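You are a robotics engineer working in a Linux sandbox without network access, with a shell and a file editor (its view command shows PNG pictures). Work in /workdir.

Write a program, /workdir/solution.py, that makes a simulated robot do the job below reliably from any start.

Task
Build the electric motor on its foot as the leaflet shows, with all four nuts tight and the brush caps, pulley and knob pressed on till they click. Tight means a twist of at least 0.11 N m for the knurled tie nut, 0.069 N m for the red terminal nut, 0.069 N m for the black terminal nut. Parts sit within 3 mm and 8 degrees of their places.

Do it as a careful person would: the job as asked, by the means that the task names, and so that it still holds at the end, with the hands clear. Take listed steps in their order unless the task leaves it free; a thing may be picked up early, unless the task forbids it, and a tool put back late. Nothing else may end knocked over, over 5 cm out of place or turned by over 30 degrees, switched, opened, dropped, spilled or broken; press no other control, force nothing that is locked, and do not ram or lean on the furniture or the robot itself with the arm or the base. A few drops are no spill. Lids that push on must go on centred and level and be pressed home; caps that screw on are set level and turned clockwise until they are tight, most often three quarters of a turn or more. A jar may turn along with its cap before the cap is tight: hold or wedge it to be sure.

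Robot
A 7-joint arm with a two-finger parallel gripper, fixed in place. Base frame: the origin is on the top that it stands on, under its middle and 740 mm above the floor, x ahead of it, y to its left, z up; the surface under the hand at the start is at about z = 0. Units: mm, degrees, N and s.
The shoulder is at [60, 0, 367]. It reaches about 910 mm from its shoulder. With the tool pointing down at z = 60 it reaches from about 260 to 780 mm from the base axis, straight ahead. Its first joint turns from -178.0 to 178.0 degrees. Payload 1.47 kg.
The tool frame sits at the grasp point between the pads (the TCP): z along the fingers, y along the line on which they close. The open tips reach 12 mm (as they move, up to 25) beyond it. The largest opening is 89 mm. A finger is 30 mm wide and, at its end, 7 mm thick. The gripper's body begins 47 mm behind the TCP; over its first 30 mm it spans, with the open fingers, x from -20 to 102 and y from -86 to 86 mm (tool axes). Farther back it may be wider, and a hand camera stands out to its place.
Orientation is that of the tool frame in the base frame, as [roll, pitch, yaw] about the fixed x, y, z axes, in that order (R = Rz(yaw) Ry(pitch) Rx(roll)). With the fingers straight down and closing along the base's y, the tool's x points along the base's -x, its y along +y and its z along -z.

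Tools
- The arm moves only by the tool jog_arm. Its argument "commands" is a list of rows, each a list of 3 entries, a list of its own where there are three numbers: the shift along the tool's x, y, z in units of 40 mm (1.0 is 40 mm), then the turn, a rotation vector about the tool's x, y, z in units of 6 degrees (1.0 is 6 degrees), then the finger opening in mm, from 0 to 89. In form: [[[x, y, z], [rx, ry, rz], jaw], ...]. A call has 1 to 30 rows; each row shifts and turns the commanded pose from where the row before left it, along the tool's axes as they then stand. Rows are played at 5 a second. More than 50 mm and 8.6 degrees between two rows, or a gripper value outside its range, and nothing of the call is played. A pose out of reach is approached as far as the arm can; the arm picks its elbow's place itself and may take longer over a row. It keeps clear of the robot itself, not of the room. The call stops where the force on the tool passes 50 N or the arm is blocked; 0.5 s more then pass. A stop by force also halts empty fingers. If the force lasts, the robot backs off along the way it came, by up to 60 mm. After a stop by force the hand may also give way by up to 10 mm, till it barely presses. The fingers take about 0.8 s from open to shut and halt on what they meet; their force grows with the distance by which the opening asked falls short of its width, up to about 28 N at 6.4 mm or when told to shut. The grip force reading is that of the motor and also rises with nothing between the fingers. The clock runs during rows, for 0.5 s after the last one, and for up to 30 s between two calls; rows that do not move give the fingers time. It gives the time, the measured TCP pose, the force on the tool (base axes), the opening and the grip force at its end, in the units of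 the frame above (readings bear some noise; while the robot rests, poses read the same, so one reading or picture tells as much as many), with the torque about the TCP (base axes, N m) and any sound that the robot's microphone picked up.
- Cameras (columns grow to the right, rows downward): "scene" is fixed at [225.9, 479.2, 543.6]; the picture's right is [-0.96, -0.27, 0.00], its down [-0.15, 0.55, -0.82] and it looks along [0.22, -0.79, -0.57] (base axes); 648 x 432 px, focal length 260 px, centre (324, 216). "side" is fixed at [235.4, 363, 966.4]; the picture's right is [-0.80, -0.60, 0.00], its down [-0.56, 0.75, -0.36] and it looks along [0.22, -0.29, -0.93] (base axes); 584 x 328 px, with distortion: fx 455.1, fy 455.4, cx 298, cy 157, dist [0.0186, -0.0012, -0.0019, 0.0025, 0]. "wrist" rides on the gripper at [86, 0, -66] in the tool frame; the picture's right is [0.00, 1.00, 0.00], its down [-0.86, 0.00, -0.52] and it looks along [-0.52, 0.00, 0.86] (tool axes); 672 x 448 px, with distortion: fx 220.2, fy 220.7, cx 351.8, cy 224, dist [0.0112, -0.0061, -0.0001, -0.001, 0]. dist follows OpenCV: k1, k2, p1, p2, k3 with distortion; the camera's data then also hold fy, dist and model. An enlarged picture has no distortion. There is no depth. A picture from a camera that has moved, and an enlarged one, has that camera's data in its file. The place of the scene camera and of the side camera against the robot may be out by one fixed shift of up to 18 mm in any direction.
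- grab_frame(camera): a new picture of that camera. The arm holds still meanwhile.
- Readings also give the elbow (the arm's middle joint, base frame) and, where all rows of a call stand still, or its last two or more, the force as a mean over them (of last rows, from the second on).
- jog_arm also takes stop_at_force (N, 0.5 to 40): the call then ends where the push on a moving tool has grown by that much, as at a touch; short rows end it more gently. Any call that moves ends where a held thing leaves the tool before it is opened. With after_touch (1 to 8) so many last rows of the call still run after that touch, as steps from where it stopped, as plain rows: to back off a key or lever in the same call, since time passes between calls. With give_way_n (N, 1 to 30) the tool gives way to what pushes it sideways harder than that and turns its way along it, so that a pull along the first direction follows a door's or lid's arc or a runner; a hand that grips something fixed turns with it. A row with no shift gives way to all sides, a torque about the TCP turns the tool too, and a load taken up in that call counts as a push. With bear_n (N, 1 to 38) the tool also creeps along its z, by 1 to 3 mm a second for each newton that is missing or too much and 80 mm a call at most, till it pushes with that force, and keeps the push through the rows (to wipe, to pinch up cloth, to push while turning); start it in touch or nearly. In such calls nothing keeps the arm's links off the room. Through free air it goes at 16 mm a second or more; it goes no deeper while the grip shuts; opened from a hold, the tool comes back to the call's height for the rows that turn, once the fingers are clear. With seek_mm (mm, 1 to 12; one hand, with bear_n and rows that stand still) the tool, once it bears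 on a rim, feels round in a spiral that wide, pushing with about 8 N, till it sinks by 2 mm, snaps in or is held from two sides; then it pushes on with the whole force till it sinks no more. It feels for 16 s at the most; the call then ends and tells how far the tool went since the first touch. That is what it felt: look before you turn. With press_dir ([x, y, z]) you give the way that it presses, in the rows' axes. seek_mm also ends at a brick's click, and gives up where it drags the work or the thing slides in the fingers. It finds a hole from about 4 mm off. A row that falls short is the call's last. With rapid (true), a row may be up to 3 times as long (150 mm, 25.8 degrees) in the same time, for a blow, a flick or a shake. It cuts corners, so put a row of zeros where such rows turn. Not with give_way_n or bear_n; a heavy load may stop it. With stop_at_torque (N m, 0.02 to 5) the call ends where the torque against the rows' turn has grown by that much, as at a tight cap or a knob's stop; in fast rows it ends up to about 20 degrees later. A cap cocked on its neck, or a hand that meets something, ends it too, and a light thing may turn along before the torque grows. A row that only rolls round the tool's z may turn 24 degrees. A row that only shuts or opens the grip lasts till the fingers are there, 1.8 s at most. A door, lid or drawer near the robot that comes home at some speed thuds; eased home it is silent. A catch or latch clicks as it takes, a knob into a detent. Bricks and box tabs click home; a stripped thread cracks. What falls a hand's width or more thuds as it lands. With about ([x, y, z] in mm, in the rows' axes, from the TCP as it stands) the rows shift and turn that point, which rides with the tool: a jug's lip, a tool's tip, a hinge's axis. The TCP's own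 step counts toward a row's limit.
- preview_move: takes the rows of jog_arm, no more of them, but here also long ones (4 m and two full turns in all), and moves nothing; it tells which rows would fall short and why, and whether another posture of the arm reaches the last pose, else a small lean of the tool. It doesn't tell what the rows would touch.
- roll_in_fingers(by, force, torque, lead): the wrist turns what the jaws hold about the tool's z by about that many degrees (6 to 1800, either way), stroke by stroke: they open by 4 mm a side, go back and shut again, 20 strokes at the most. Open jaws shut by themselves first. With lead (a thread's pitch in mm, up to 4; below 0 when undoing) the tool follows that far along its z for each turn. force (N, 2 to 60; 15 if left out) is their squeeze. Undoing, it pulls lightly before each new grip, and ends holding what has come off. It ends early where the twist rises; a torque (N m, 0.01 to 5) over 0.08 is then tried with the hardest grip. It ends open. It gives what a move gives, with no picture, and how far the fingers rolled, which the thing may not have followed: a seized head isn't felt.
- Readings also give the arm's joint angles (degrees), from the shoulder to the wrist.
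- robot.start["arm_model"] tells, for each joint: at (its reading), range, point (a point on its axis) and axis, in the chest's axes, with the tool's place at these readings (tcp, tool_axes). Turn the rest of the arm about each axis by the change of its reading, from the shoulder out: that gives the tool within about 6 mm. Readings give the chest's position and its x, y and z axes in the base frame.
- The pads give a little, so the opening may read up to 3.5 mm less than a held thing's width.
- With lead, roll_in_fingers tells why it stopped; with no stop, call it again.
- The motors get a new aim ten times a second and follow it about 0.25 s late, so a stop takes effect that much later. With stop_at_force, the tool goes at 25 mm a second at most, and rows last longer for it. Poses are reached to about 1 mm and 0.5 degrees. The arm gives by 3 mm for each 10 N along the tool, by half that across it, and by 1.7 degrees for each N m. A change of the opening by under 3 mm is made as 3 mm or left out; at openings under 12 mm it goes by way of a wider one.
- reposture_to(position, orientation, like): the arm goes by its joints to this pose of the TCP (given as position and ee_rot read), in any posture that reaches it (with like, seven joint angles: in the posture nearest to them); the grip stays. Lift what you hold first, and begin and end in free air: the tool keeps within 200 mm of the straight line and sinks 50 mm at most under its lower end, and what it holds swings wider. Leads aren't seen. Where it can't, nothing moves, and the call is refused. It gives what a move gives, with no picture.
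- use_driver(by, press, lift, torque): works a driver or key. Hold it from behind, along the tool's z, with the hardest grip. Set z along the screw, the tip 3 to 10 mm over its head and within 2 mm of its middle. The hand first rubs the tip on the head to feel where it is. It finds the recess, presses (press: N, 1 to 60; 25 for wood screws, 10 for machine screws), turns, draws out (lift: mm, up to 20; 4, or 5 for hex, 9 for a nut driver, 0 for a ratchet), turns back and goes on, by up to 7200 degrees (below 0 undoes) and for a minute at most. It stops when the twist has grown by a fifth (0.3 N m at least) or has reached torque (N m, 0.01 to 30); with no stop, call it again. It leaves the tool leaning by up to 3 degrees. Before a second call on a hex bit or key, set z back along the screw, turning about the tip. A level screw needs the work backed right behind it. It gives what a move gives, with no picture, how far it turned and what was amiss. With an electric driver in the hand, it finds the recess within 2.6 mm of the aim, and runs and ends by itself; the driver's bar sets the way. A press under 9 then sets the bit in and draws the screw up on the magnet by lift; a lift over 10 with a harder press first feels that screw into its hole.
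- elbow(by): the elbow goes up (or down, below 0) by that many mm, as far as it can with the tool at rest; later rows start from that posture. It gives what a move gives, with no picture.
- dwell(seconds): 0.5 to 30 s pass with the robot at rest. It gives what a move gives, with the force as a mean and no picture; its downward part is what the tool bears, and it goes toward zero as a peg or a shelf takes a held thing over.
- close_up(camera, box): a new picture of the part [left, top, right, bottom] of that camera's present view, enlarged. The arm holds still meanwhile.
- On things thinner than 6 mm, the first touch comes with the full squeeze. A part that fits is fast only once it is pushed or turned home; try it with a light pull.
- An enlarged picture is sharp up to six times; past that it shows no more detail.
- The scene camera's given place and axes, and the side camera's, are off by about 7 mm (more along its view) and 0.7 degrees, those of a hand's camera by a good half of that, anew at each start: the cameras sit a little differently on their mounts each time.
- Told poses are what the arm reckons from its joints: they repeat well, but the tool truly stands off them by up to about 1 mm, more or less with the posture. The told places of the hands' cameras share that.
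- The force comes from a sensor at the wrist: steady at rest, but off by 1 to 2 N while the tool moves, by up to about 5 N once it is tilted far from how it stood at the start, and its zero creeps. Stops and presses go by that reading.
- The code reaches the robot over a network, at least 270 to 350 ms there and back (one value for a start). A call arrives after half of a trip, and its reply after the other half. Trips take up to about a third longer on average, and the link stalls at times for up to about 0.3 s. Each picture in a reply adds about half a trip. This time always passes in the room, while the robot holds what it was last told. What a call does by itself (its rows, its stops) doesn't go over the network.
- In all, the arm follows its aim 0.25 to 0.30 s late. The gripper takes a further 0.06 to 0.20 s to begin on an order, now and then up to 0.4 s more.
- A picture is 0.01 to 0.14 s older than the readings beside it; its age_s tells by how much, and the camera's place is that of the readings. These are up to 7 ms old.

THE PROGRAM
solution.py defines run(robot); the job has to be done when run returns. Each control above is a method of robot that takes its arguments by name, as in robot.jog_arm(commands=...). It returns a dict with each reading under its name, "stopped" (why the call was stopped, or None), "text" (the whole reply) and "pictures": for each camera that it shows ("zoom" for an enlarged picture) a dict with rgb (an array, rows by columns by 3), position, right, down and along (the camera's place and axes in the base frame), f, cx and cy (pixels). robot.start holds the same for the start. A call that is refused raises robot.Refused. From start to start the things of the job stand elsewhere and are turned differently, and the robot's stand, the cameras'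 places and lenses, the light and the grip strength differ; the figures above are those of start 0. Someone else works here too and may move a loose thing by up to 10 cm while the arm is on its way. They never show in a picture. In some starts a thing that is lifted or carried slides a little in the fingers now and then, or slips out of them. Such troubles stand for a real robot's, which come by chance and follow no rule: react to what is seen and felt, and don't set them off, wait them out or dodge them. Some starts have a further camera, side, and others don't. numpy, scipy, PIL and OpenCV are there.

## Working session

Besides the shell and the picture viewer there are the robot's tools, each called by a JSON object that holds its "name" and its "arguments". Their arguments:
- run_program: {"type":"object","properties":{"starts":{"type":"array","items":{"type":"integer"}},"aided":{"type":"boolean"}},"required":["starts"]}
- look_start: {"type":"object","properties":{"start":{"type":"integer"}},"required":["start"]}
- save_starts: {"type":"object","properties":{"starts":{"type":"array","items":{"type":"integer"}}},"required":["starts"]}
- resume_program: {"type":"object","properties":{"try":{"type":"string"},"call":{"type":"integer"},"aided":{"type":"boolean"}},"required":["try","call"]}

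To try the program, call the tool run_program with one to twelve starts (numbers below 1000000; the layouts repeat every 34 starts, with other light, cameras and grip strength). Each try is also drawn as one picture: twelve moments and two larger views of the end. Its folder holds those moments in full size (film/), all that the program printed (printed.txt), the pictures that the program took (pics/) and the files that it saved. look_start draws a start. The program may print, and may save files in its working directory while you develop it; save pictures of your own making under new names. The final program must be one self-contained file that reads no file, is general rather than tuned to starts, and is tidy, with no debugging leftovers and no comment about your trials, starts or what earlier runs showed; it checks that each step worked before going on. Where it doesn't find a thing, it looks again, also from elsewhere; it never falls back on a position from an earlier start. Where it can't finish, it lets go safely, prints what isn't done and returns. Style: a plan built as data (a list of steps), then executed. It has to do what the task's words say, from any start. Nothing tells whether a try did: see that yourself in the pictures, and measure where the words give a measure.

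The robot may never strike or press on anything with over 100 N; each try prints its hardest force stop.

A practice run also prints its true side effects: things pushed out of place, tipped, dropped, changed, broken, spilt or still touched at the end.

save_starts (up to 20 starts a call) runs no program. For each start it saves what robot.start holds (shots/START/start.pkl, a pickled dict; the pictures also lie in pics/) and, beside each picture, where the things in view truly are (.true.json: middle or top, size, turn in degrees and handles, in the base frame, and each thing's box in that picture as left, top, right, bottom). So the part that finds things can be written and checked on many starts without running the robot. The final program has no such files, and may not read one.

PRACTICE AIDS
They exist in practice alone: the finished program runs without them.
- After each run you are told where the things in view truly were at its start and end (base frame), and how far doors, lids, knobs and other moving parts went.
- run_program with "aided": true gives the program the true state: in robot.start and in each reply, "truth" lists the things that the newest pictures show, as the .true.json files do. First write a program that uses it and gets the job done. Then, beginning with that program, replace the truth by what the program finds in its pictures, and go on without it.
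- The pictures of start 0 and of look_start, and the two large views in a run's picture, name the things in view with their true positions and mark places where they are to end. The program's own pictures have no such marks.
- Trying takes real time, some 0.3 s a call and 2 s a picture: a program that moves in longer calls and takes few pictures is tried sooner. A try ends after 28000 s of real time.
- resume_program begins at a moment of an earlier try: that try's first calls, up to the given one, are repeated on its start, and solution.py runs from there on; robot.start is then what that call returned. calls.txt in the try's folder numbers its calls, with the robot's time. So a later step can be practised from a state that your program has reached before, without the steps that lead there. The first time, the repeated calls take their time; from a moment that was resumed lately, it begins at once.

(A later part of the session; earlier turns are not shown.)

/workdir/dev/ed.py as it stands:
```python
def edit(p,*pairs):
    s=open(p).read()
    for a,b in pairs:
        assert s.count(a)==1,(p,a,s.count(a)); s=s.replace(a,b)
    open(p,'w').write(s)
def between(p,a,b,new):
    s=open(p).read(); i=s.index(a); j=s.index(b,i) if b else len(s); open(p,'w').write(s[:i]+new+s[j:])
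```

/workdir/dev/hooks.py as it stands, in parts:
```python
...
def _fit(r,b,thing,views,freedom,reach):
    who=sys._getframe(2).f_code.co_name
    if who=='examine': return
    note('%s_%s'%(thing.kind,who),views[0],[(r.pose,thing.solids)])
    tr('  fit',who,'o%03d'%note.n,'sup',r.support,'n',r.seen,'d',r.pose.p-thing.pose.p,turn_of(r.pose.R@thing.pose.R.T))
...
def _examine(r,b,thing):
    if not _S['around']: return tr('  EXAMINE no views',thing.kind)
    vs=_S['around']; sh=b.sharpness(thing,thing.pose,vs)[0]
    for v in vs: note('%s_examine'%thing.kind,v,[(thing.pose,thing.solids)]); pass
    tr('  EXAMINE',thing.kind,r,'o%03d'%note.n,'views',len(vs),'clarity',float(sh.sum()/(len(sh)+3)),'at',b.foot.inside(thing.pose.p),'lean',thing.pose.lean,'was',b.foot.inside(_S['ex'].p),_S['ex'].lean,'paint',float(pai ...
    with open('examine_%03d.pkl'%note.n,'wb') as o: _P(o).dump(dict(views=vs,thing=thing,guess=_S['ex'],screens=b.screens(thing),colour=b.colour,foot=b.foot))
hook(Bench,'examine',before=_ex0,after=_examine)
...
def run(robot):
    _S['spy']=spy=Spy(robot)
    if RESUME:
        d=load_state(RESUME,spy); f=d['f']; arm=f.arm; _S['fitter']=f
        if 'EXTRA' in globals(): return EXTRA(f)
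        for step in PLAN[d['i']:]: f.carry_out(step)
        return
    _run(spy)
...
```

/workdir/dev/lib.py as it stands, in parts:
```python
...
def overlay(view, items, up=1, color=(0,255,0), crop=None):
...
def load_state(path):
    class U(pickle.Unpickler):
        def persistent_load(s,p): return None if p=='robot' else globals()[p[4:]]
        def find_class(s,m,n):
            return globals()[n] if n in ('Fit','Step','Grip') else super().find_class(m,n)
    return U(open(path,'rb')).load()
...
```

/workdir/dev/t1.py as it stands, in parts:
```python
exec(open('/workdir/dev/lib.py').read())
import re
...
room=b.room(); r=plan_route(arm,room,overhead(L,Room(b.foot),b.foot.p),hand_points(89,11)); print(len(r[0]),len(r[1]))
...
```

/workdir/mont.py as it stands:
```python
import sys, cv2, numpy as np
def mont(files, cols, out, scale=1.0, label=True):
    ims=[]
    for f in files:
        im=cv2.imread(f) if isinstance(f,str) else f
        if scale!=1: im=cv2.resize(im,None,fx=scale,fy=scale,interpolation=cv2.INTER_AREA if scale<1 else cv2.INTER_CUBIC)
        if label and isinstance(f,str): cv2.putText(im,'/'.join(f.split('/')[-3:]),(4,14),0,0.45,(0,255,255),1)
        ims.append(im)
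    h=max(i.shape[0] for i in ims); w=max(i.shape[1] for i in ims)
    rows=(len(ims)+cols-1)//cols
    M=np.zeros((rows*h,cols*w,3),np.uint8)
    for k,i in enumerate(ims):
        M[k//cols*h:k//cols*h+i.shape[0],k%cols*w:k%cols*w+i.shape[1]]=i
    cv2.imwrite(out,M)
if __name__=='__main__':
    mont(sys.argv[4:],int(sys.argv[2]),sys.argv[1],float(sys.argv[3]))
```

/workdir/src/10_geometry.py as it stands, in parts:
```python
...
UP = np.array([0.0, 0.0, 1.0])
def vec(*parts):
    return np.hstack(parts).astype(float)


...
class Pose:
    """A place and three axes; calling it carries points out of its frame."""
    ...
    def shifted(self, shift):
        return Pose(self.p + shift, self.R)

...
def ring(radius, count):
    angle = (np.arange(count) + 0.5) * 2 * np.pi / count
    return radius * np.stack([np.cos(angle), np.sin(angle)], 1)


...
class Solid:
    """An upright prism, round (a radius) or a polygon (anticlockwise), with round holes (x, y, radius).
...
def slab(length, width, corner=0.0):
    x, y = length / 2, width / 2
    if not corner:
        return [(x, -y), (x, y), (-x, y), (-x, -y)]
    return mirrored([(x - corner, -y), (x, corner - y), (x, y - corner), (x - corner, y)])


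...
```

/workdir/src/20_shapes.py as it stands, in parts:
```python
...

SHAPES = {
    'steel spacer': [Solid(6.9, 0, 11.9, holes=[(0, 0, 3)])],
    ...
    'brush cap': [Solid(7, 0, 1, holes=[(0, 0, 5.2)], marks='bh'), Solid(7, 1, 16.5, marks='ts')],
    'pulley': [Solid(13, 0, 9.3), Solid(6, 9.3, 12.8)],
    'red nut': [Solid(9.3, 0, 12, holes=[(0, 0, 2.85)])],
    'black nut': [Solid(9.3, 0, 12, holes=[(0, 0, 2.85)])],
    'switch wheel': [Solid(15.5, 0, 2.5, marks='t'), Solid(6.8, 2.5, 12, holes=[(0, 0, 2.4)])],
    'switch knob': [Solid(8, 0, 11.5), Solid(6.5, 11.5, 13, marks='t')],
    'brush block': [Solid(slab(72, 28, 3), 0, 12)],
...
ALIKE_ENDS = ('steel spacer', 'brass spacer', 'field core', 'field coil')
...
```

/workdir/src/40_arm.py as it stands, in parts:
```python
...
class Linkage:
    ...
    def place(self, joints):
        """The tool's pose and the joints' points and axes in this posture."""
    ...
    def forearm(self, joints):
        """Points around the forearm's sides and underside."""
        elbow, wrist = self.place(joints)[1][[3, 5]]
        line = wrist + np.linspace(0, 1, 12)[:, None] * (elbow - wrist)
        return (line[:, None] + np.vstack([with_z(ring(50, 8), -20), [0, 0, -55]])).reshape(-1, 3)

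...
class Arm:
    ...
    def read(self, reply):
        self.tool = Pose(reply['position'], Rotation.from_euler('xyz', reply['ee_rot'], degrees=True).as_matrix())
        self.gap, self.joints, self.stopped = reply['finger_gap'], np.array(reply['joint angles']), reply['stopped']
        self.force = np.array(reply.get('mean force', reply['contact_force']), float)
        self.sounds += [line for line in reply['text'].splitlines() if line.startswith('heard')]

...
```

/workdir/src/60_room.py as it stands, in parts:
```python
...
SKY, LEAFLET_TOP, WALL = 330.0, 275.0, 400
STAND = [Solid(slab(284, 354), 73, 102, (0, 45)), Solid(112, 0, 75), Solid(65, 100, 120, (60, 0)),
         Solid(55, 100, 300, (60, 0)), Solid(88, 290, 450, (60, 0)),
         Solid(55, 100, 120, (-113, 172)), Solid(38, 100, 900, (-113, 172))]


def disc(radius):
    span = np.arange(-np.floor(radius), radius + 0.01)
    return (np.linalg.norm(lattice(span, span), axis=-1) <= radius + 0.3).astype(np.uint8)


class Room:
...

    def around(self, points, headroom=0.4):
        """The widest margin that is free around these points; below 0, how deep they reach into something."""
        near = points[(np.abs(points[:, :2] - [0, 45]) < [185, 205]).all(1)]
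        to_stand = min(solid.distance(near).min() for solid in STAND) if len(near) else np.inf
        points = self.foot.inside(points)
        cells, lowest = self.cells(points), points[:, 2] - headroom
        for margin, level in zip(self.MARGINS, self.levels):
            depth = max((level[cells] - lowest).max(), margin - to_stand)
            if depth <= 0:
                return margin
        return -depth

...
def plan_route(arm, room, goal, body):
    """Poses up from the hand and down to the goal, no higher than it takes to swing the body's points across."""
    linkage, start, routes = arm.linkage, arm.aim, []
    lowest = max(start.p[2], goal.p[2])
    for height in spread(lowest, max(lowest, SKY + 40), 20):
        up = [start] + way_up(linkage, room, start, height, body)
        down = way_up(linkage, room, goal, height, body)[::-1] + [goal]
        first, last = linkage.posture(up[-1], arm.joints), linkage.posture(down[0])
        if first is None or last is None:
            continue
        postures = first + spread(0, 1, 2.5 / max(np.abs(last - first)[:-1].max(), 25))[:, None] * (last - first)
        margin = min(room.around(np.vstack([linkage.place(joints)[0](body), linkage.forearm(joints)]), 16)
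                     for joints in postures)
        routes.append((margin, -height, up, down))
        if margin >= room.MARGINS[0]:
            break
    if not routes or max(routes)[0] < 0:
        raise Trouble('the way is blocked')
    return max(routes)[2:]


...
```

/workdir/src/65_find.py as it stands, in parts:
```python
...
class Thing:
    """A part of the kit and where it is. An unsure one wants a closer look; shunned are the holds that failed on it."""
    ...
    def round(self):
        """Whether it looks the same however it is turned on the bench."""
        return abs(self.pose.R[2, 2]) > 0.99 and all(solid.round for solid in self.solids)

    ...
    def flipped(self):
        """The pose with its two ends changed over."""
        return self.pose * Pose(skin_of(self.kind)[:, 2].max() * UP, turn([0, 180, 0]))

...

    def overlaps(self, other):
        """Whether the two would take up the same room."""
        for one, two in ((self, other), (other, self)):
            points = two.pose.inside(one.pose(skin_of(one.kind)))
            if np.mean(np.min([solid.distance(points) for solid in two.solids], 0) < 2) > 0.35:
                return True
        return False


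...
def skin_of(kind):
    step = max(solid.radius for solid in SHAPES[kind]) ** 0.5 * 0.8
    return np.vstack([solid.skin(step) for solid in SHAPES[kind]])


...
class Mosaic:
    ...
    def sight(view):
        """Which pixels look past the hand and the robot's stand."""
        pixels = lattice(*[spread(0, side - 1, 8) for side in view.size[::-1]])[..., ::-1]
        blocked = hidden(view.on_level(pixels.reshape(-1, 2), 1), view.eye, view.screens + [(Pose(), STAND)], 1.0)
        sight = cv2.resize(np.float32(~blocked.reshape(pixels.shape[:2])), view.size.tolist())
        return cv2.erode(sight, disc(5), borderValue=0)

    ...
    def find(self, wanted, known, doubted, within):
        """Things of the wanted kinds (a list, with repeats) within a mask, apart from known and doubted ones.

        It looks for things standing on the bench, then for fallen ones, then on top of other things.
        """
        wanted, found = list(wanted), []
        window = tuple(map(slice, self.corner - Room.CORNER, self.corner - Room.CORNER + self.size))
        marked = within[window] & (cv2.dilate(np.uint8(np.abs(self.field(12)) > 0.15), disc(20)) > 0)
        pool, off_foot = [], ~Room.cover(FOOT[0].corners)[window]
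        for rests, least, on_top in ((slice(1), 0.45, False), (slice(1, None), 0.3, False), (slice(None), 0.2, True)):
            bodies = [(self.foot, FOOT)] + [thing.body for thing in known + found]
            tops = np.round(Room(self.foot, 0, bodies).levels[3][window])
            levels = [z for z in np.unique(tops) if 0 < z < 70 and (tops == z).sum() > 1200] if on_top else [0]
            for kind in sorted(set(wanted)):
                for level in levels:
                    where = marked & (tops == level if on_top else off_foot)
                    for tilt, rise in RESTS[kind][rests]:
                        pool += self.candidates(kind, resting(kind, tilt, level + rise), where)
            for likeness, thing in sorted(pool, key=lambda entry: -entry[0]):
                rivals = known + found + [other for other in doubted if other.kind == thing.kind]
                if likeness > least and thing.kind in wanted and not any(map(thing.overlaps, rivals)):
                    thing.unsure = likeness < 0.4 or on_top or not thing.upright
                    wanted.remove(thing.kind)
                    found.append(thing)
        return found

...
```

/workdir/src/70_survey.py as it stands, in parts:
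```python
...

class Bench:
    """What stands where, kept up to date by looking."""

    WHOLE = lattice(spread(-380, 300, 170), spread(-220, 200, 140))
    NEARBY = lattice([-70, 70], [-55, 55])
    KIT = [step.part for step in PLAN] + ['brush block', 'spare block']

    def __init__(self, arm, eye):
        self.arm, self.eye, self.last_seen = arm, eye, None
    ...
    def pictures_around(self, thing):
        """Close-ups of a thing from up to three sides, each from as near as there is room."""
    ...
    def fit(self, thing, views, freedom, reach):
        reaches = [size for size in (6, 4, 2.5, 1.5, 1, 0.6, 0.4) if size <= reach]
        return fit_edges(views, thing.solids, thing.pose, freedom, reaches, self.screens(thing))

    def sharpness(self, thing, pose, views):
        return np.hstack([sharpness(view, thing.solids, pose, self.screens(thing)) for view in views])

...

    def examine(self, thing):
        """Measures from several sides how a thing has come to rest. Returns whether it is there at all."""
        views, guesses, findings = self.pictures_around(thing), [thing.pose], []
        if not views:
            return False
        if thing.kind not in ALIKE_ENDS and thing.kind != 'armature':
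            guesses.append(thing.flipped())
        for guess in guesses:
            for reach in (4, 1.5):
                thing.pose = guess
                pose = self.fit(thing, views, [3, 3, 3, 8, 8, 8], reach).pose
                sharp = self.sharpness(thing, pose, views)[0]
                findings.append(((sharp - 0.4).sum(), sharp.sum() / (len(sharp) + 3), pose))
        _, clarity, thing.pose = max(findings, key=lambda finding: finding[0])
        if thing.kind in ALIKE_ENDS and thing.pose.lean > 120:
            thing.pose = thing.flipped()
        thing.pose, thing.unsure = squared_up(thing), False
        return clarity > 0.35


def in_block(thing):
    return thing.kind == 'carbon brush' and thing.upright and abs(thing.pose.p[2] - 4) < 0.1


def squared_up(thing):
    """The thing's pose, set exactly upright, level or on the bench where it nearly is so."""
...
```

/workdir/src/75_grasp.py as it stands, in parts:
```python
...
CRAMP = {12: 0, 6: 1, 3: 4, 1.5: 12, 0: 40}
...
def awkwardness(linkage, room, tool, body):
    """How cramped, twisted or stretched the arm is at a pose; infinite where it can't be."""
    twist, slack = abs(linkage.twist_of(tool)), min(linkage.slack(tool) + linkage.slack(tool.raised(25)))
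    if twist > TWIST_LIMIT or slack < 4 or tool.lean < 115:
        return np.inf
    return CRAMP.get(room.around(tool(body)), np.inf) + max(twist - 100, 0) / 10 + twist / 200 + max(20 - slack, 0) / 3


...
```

```bash
cd /workdir && grep -n "STAND" src/*.py | cut -c1-170 && python3 - <<'EOF'
exec(open('/workdir/dev/ed.py').read())
between('/workdir/src/60_room.py','STAND = [','\n\ndef disc','''STAND = [Solid(slab(284, 354), 73, 102, (0, 45)), Solid(112, 0, 75),
         Solid(55, 100, 120, (-113, 172)), Solid(38, 100, 900, (-113, 172))]
ROBOT = STAND + [Solid(65, 100, 120, (60, 0)), Solid(55, 100, 300, (60, 0)), Solid(88, 290, 450, (60, 0))]
''')
edit('/workdir/src/60_room.py',("def around(self, points, headroom=0.4):","def around(self, points, headroom=0.4, fixed=ROBOT):"),("for solid in STAND) if len(near)","for solid in fixed) if len(near)"),
("""        margin = min(room.around(np.vstack([linkage.place(joints)[0](body), linkage.forearm(joints)]), 16)
                     for joints in postures)
""","""        margin = min(min(room.around(linkage.place(joints)[0](body), 16), room.around(linkage.forearm(joints), 16, STAND))
                     for joints in postures)
"""),("max(routes)[0] < 0:","max(routes)[0] < -8:"))
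s=open('/workdir/src/65_find.py').read().replace("[(Pose(), STAND)]","[(Pose(), ROBOT)]"); open('/workdir/src/65_find.py','w').write(s)
EOF
python3 dev/t1.py
```

```text
src/60_room.py:4:STAND = [Solid(slab(284, 354), 73, 102, (0, 45)), Solid(112, 0, 75), Solid(65, 100, 120, (60, 0)),
src/60_room.py:47:        to_stand = min(solid.distance(near).min() for solid in STAND) if len(near) else np.inf
src/60_room.py:61:        clear = np.minimum(clear, STAND[0].beyond(spots[:, :2]) - 60)
src/65_find.py:85:        blocked = hidden(view.on_level(pixels.reshape(-1, 2), 1), view.eye, view.screens + [(Pose(), STAND)], 1.0)
src/65_find.py:192:        by_stand = cv2.dilate(np.uint8(Room.cover(self.foot.inside(with_z(STAND[0].corners, 0)))), disc(70)) > 0
src/65_find.py:239:             if view.holds(pixel, 12) and not hidden(point[None], view.eye, view.screens + [(Pose(), STAND)])[0]]
src/70_survey.py:65:        for point in points[STAND[0].beyond(points[:, :2]) > -50]:
[ 74.4  19.7 -33.7 171.7 -22.6 -65.7   7.9] 54.202265735066376 8.12205875681019 [ 40.69  16.13   1.09 172.72 -16.37 -62.57  -3.88] [[-175. -116. -175.   -3. -175.  -95. -175.]
 [ 175.  118.  175.  181.  175.  178.  175.]]
12 1
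27.0 tw 45 slack 8 m -19.5 post True way -8.6 7.25
27.0 tw 50 slack -1 m -1.7 post True way -0.8 7.25
27.5 tw 46 slack 9 m -18.3 post True way -7.4 4.25
27.5 tw 50 slack -1 m 0.0 post True way 0.0 4.25
30.0 tw 46 slack 7 m -19.6 post True way -7.6 7.0
30.0 tw 50 slack -2 m 0.0 post True way 1.5 7.0
30.5 tw 46 slack 8 m -16.0 post True way -4.0 3.75
30.5 tw 50 slack -2 m 0.0 post True way 3.0 3.75
```

```bash
cd /workdir && python3 - <<'EOF'
exec(open('/workdir/dev/ed.py').read())
edit('/workdir/src/75_grasp.py',("slack < 4 or","slack < -3 or"),("""    return CRAMP.get(room.around(tool(body)), np.inf) + max(twist - 100, 0) / 10 + twist / 200 + max(20 - slack, 0) / 3""",
"""    strain = max(twist - 100, 0) / 10 + twist / 200 + max(20 - slack, 0) ** 2 / 30
    return CRAMP.get(room.around(tool(body)), np.inf) + strain"""))
EOF
grep -hE "EXAM|truth|seen" runs/029_start49/trace.txt runs/029_start45/trace.txt | grep -v "clarity 0.0 " | cut -c1-170; python3 - <<'EOF'
import glob,subprocess
fs=sorted(glob.glob('/workdir/runs/029_start49/o/*nut_examine*'))[3:9]+sorted(glob.glob('/workdir/runs/029_start49/o/*black_nut_examine*'))[3:9]+sorted(glob.glob('/workdir/runs/029_start4*/o/*pulley_examine*'))[3:7]
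subprocess.run(['python3','/workdir/mont.py','/workdir/v/a.png','4','0.5']+fs)
EOF
```

```text
#124 t222   truth 90 [1.   0.09 0.  ]
#136 t242   EXAMINE red nut True o009 views 3 clarity 0.55 at [ -29.04 -259.25    9.27] lean 90.0 was [ -45.98 -260.52    9.28] 90.0 paint 0.47
#136 t242   seen [-1.   -0.08 -0.  ]
#156 t287   truth 180 [ 0.  0. -1.]
#168 t307   EXAMINE red nut True o015 views 3 clarity 0.79 at [ -38.79 -259.36   12.  ] lean 180.0 was [ -40. -260.   12.] 180.0 paint 0.69
#168 t307   seen [-0. -0. -1.]
#199 t375   truth 90 [-0.71  0.71  0.  ]
#211 t396   EXAMINE black nut False o024 views 3 clarity 0.31 at [-337.94  154.97    9.24] lean 90.0 was [-335.76  155.76    9.24] 90.0 paint 0.67
#211 t396   seen [-0.67  0.74  0.  ]
#231 t441   truth 180 [-0.  0. -1.]
#243 t460   EXAMINE black nut True o030 views 3 clarity 0.82 at [-301.78  199.95   12.  ] lean 180.0 was [-300.  200.   12.] 180.0 paint 0.64
#243 t460   seen [-0.  0. -1.]
#255 t484   EXAMINE switch knob True o033 views 3 clarity 0.23 at [128.68  14.24  13.  ] lean 180.0 was [128.52  14.22   0.  ] 0.0 paint 0.64
#273 t525   truth 90 [0.57 0.82 0.  ]
#285 t545   EXAMINE switch knob True o039 views 3 clarity 0.61 at [  96.72 -261.85    7.98] lean 90.0 was [  95.69 -266.16    7.98] 90.0 paint 0.71
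#285 t545   seen [0.54 0.84 0.  ]
#313 t599   EXAMINE pulley True o044 views 3 clarity 0.67 at [-84.87 106.85   9.82] lean 180.0 was [-85.42 106.71   0.  ] 0.0 paint 0.71
#331 t642   truth 90 [-0.42 -0.91 -0.  ]
#343 t664   EXAMINE pulley True o050 views 3 clarity 0.55 at [-263.85  132.37   13.  ] lean 90.0 was [-257.48  145.4    13.  ] 90.0 paint 0.38
#343 t664   seen [0.48 0.88 0.  ]
#415 t810   truth 90 [0.64 0.77 0.  ]
#427 t830   EXAMINE tie nut True o064 views 3 clarity 0.66 at [-378.64  159.13    9.59] lean 90.0 was [-382.42  157.12    9.59] 90.0 paint 0.57
#427 t830   seen [0.66 0.75 0.  ]
#473 t925   truth 90 [ 0.91 -0.42  0.  ]
#485 t946   EXAMINE brush cap True o075 views 3 clarity 0.74 at [  76.36 -198.62    6.97] lean 90.0 was [  74.3  -197.34    6.97] 90.0 paint 0.59
#485 t946   seen [ 0.92 -0.4  -0.  ]
#159 t259   truth 90 [0.98 0.17 0.  ]
#171 t277   EXAMINE black nut True o013 views 3 clarity 0.54 at [  15.27 -256.68    9.3 ] lean 90.0 was [  14.09 -261.04    9.3 ] 90.0 paint 0.7
#171 t277   seen [0.99 0.15 0.  ]
#191 t319   truth 180 [ 0.  0. -1.]
#203 t338   EXAMINE black nut True o019 views 3 clarity 0.79 at [  21.51 -198.89   12.  ] lean 180.0 was [  20. -200.   12.] 180.0 paint 0.59
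#203 t338   seen [ 0.  0. -1.]
#241 t411   EXAMINE pulley True o027 views 3 clarity 0.69 at [ 98.11 147.31   9.78] lean 180.0 was [ 97.68 147.46   0.  ] 0.0 paint 0.81
#259 t447   truth 90 [0.91 0.42 0.  ]
#271 t465   EXAMINE pulley True o033 views 3 clarity 0.57 at [ -33.31 -256.43   12.95] lean 90.0 was [ -45.4  -262.52   12.95] 90.0 paint 0.64
#271 t465   seen [-0.9  -0.43 -0.  ]
#291 t508   truth 180 [-0.  0. -1.]
#303 t527   EXAMINE pulley True o039 views 3 clarity 0.71 at [-399.13  160.62   12.8 ] lean 180.0 was [-400.   160.    12.8] 180.0 paint 0.27
#303 t527   seen [-0.  0. -1.]
#373 t663   truth 90 [ 1. -0.  0.]
#385 t681   EXAMINE tie nut True o053 views 3 clarity 0.64 at [ -41.29 -258.06    9.52] lean 90.0 was [ -43.76 -260.      9.52] 90.0 paint 0.47
#385 t681   seen [1.   0.01 0.  ]
```

View /workdir/v/a.png

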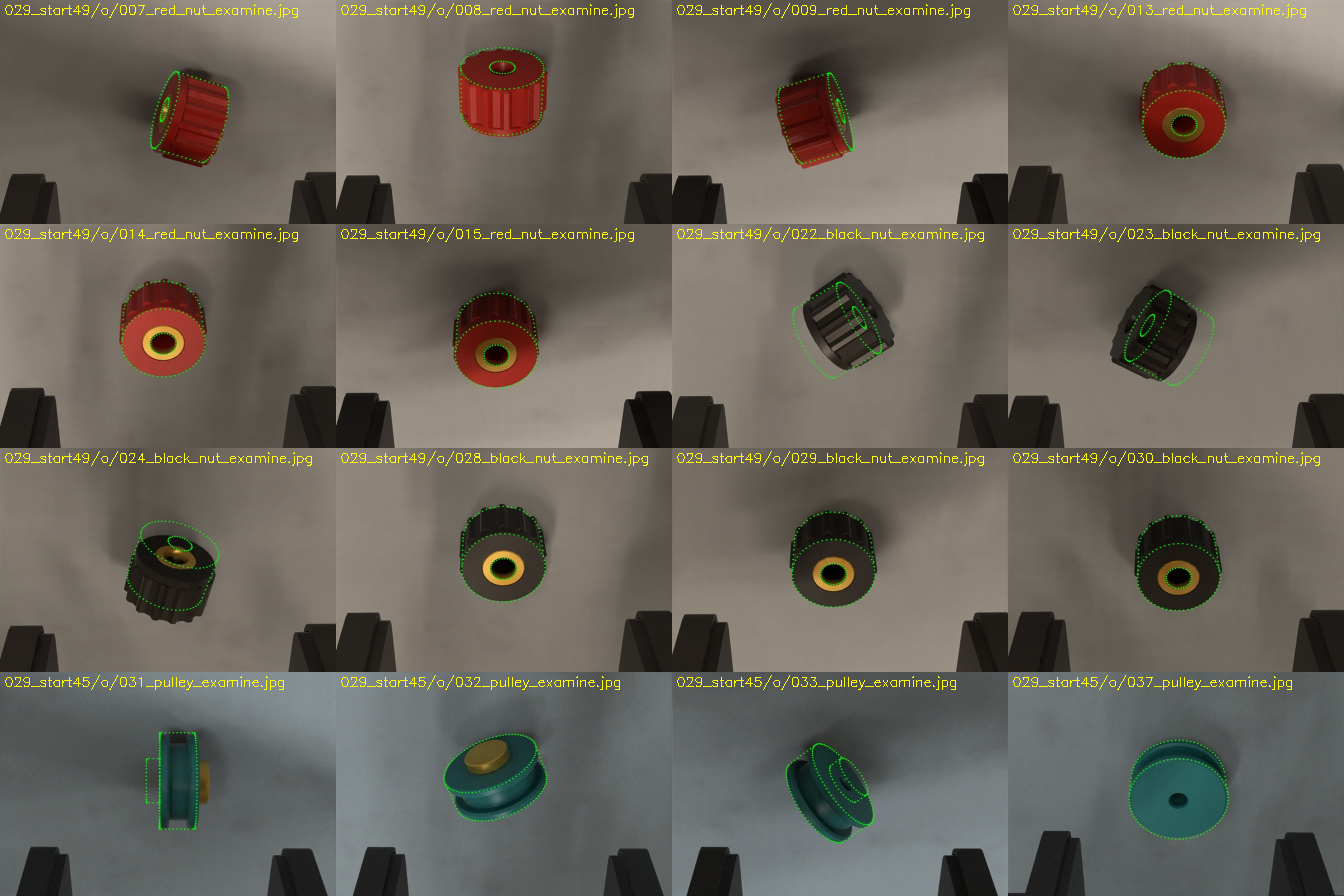

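```bash
cd /workdir && python3 - <<'EOF'
exec(open('/workdir/dev/ed.py').read())
edit('/workdir/src/20_shapes.py',("    'pulley': [Solid(13, 0, 9.3), Solid(6, 9.3, 12.8)],","""    'pulley': [Solid(13, 0, 2, holes=[(0, 0, 2.4)], marks='bh'), Solid(13, 2, 9.3, marks='t'), Solid(6, 9.3, 12.8)],"""),
("    'red nut': [Solid(9.3, 0, 12, holes=[(0, 0, 2.85)])],\n    'black nut': [Solid(9.3, 0, 12, holes=[(0, 0, 2.85)])],","    'red nut': TERMINAL_NUT,\n    'black nut': TERMINAL_NUT,"),
("SHAPES = {","""TERMINAL_NUT = [Solid(9.3, 0, 1.5, holes=[(0, 0, 2.7), (0, 0, 4.5)], marks='bh'),
                Solid(9.3, 1.5, 12, holes=[(0, 0, 2.85)], marks='tsh')]
SHAPES = {"""),
("[Solid(8, 0, 11.5), Solid(6.5","[Solid(8, 0, 11.5, holes=[(0, 0, 2.4)]), Solid(6.5"))
between('/workdir/src/70_survey.py','    def examine(self','\n\ndef in_block','''    def examine(self, thing):
        """Measures from several sides how a thing has come to rest. Returns whether it is there at all."""
        views, guess = self.pictures_around(thing), thing.pose
        if not views:
            return False
        best = max(self.appraise(thing, guess.shifted(vec(shift, 0)), views) for shift in [(0, 0), *ring(6, 6)])
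        thing.pose = best.pose
        if thing.kind in ALIKE_ENDS:
            thing.pose = thing.flipped() if thing.pose.lean > 120 else thing.pose
        elif thing.kind != 'armature':
            other = thing.flipped()
            best = max(best, *[self.appraise(thing, other * Pose(shift * UP), views) for shift in (0, -4, 4)])
            thing.pose = best.pose
        there = best.clarity > 0.42
        thing.pose, thing.unsure = squared_up(thing) if there else guess, not there
        return there

    def appraise(self, thing, guess, views):
        """The pose near a guess that suits the pictures best, and how well."""
        thing.pose = guess
        pose = self.fit(thing, views, [3, 3, 3, 8, 8, 8], 2.5).pose
        sharp, sunk = self.sharpness(thing, pose, views)[0], pose(skin_of(thing.kind))[:, 2].min() < -2.2
        return Finding((sharp - 0.35).sum() - 1000 * sunk, sharp.sum() / (len(sharp) + 3), pose)
''')
edit('/workdir/src/70_survey.py',("class Bench:","""class Finding(namedtuple('Finding', 'merit clarity pose')):
    def __gt__(self, other):
        return self.merit > other.merit


class Bench:"""))
edit('/workdir/src/65_find.py',("""                rivals = known + found + [other for other in doubted if other.kind == thing.kind]
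                if likeness > least and thing.kind in wanted and not any(map(thing.overlaps, rivals)):
""","""                if (likeness > least and thing.kind in wanted and not any(map(thing.overlaps, known + found))
                        and not any(map(thing.repeats, doubted))):
"""),("    def overlaps(self, other):",'''    def repeats(self, other):
        return (self.kind == other.kind and np.linalg.norm(self.middle - other.middle) < 3
                and abs(self.pose.R[:, 2] @ other.pose.R[:, 2]) > 0.95)

    def overlaps(self, other):'''))
edit('/workdir/dev/hooks.py',("if who=='examine': return","if who=='appraise': return"))
EOF
cat > dev/e1.py <<'EOF'
exec(open('/workdir/dev/lib.py').read())
import time
ims=[]
for fn in sorted(sum([glob.glob(a) for a in sys.argv[1:]],[])):
    d=load_state(fn); b=Bench.__new__(Bench); th=Thing(d['thing'].kind,d['guess']); b.pictures_around=lambda t:d['views']
    sc=[s for s in d['screens'] if np.linalg.norm(s[0].p-d['guess'].p)>1]; b.screens=lambda t:sc
    L=[]; ap=b.appraise; b.appraise=lambda *a:(L.append(ap(*a)),L[-1])[1]
    t=time.time(); r=b.examine(th); A=max(L[:7]); B=max(L[7:]) if L[7:] else A
    print(fn[5:-4].replace('start','').replace('examine_',''),th.kind,r,'lean %d->%d'%(d['guess'].lean,th.pose.lean),'FLIP' if th.pose.R[:,2]@d['guess'].R[:,2]<0 else '','d',round(np.linalg.norm(th.middle-Thing(th.kind,d['guess']).middle),1),'low %.1f'%th.pose(skin_of(th.kind))[:,2].min(),'merit %d %d cl %.2f %.2f'%(A.merit,B.merit,A.clarity,B.clarity),'%.0fs'%(time.time()-t),flush=True)
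    if 'knob' in th.kind: ims+=[overlay(v,[th.body]) for v in d['views']]
if ims: cv2.imwrite('v/a.png',cv2.resize(np.vstack([np.hstack(ims[i:i+3]) for i in range(0,len(ims)-2,3)]),None,fx=.5,fy=.5))
EOF
python3 dev/e1.py 'runs/029*/examine*' 'runs/030*/examine*' 'runs/028_start[45][08]/examine*'
```

```text
028_48/061 brush cap True lean 0->0  d 0.6 low -0.0 merit 547 333 cl 0.83 0.52 0s
028_50/013 field core True lean 0->0  d 0.2 low 0.0 merit 856 856 cl 0.76 0.76 1s
028_50/037 armature True lean 1->0  d 1.1 low 16.6 merit 290 290 cl 0.75 0.75 1s
028_50/095 switch knob True lean 0->0  d 1.0 low 31.3 merit 624 407 cl 0.71 0.62 1s
029_45/003 red nut False lean 0->0  d 0.0 low 0.0 merit -344 -475 cl 0.09 0.09 1s
029_45/007 black nut True lean 0->0  d 0.6 low 0.0 merit 503 385 cl 0.73 0.56 1s
029_45/013 black nut True lean 89->90  d 4.6 low 0.0 merit 581 417 cl 0.68 0.61 1s
029_45/019 black nut True lean 180->180  d 1.8 low 0.0 merit 842 574 cl 0.81 0.78 1s
029_45/022 switch knob True lean 0->0  d 0.2 low 0.0 merit 461 263 cl 0.63 0.52 0s
029_45/027 pulley True lean 0->0  d 0.4 low -0.0 merit 401 -40 cl 0.72 0.30 1s
029_45/033 pulley True lean 90->90  d 4.2 low 0.0 merit 358 207 cl 0.70 0.56 0s
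029_45/039 pulley True lean 180->180  d 1.1 low 0.0 merit 308 155 cl 0.70 0.49 0s
029_45/042 switch wheel True lean 0->0  d 0.7 low 0.0 merit 358 -40 cl 0.56 0.24 1s
029_45/047 tie nut True lean 0->0  d 0.0 low -0.0 merit 607 456 cl 0.79 0.58 1s
029_45/053 tie nut True lean 90->90 FLIP d 5.8 low 0.0 merit 280 373 cl 0.51 0.55 1s
029_49/003 red nut True lean 0->0  d 0.4 low -0.0 merit 503 358 cl 0.73 0.55 1s
029_49/009 red nut True lean 90->89  d 5.2 low 0.0 merit 509 419 cl 0.64 0.62 1s
029_49/015 red nut True lean 180->180  d 1.3 low 0.0 merit 842 584 cl 0.81 0.79 1s
029_49/018 black nut True lean 0->0  d 0.5 low -0.0 merit 541 383 cl 0.76 0.56 1s
029_49/024 black nut True lean 90->89  d 5.1 low 0.0 merit 623 488 cl 0.75 0.63 1s
029_49/030 black nut True lean 180->180  d 1.8 low 0.0 merit 894 617 cl 0.84 0.81 1s
029_49/033 switch knob True lean 0->0  d 0.1 low 0.0 merit 509 242 cl 0.65 0.51 1s
029_49/039 switch knob True lean 89->90  d 4.5 low 0.0 merit 457 306 cl 0.62 0.52 0s
029_49/044 pulley True lean 0->0  d 0.6 low 0.0 merit 424 -58 cl 0.74 0.28 1s
029_49/050 pulley True lean 90->89  d 5.0 low 0.0 merit 298 203 cl 0.65 0.54 1s
029_49/053 switch wheel True lean 0->0  d 0.4 low 0.0 merit 453 -28 cl 0.62 0.27 1s
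029_49/058 tie nut True lean 0->0  d 0.4 low 0.0 merit 589 436 cl 0.77 0.57 1s
029_49/064 tie nut True lean 89->90  d 4.3 low 0.0 merit 563 398 cl 0.66 0.57 1s
029_49/069 brush cap True lean 0->0  d 0.7 low 0.0 merit 569 367 cl 0.85 0.54 1s
029_49/075 brush cap True lean 89->89 FLIP d 6.3 low 0.0 merit 609 612 cl 0.74 0.69 0s
029_51/003 red nut True lean 0->0  d 0.8 low 0.0 merit 549 398 cl 0.76 0.57 1s
029_51/006 black nut True lean 0->0  d 0.3 low -0.0 merit 481 358 cl 0.71 0.55 1s
029_51/011 switch knob True lean 0->0  d 0.3 low -0.0 merit 475 256 cl 0.63 0.52 1s
029_51/016 pulley True lean 0->0  d 0.5 low 0.0 merit 403 -70 cl 0.72 0.27 1s
029_51/022 pulley False lean 90->90  d 0.0 low 0.0 merit -180 -129 cl 0.16 0.23 1s
029_51/026 switch wheel True lean 0->0  d 0.3 low 0.0 merit 415 -23 cl 0.60 0.29 1s
029_51/031 tie nut True lean 0->0  d 0.1 low -0.0 merit 607 433 cl 0.79 0.57 1s
029_51/037 tie nut True lean 89->90  d 4.7 low 0.0 merit 596 384 cl 0.68 0.57 1s
029_51/042 brush cap True lean 0->0  d 0.1 low -0.0 merit 518 310 cl 0.81 0.51 0s
029_51/048 brush cap True lean 89->90  d 3.4 low 0.0 merit 624 579 cl 0.75 0.67 0s
029_51/054 brush cap True lean 180->173  d 1.8 low 0.0 merit 250 237 cl 0.49 0.58 0s
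030_51/003 black nut True lean 0->0  d 0.5 low -0.0 merit 499 378 cl 0.73 0.56 1s
030_51/009 black nut True lean 90->90 FLIP d 7.3 low 0.0 merit 254 365 cl 0.49 0.58 0s
```

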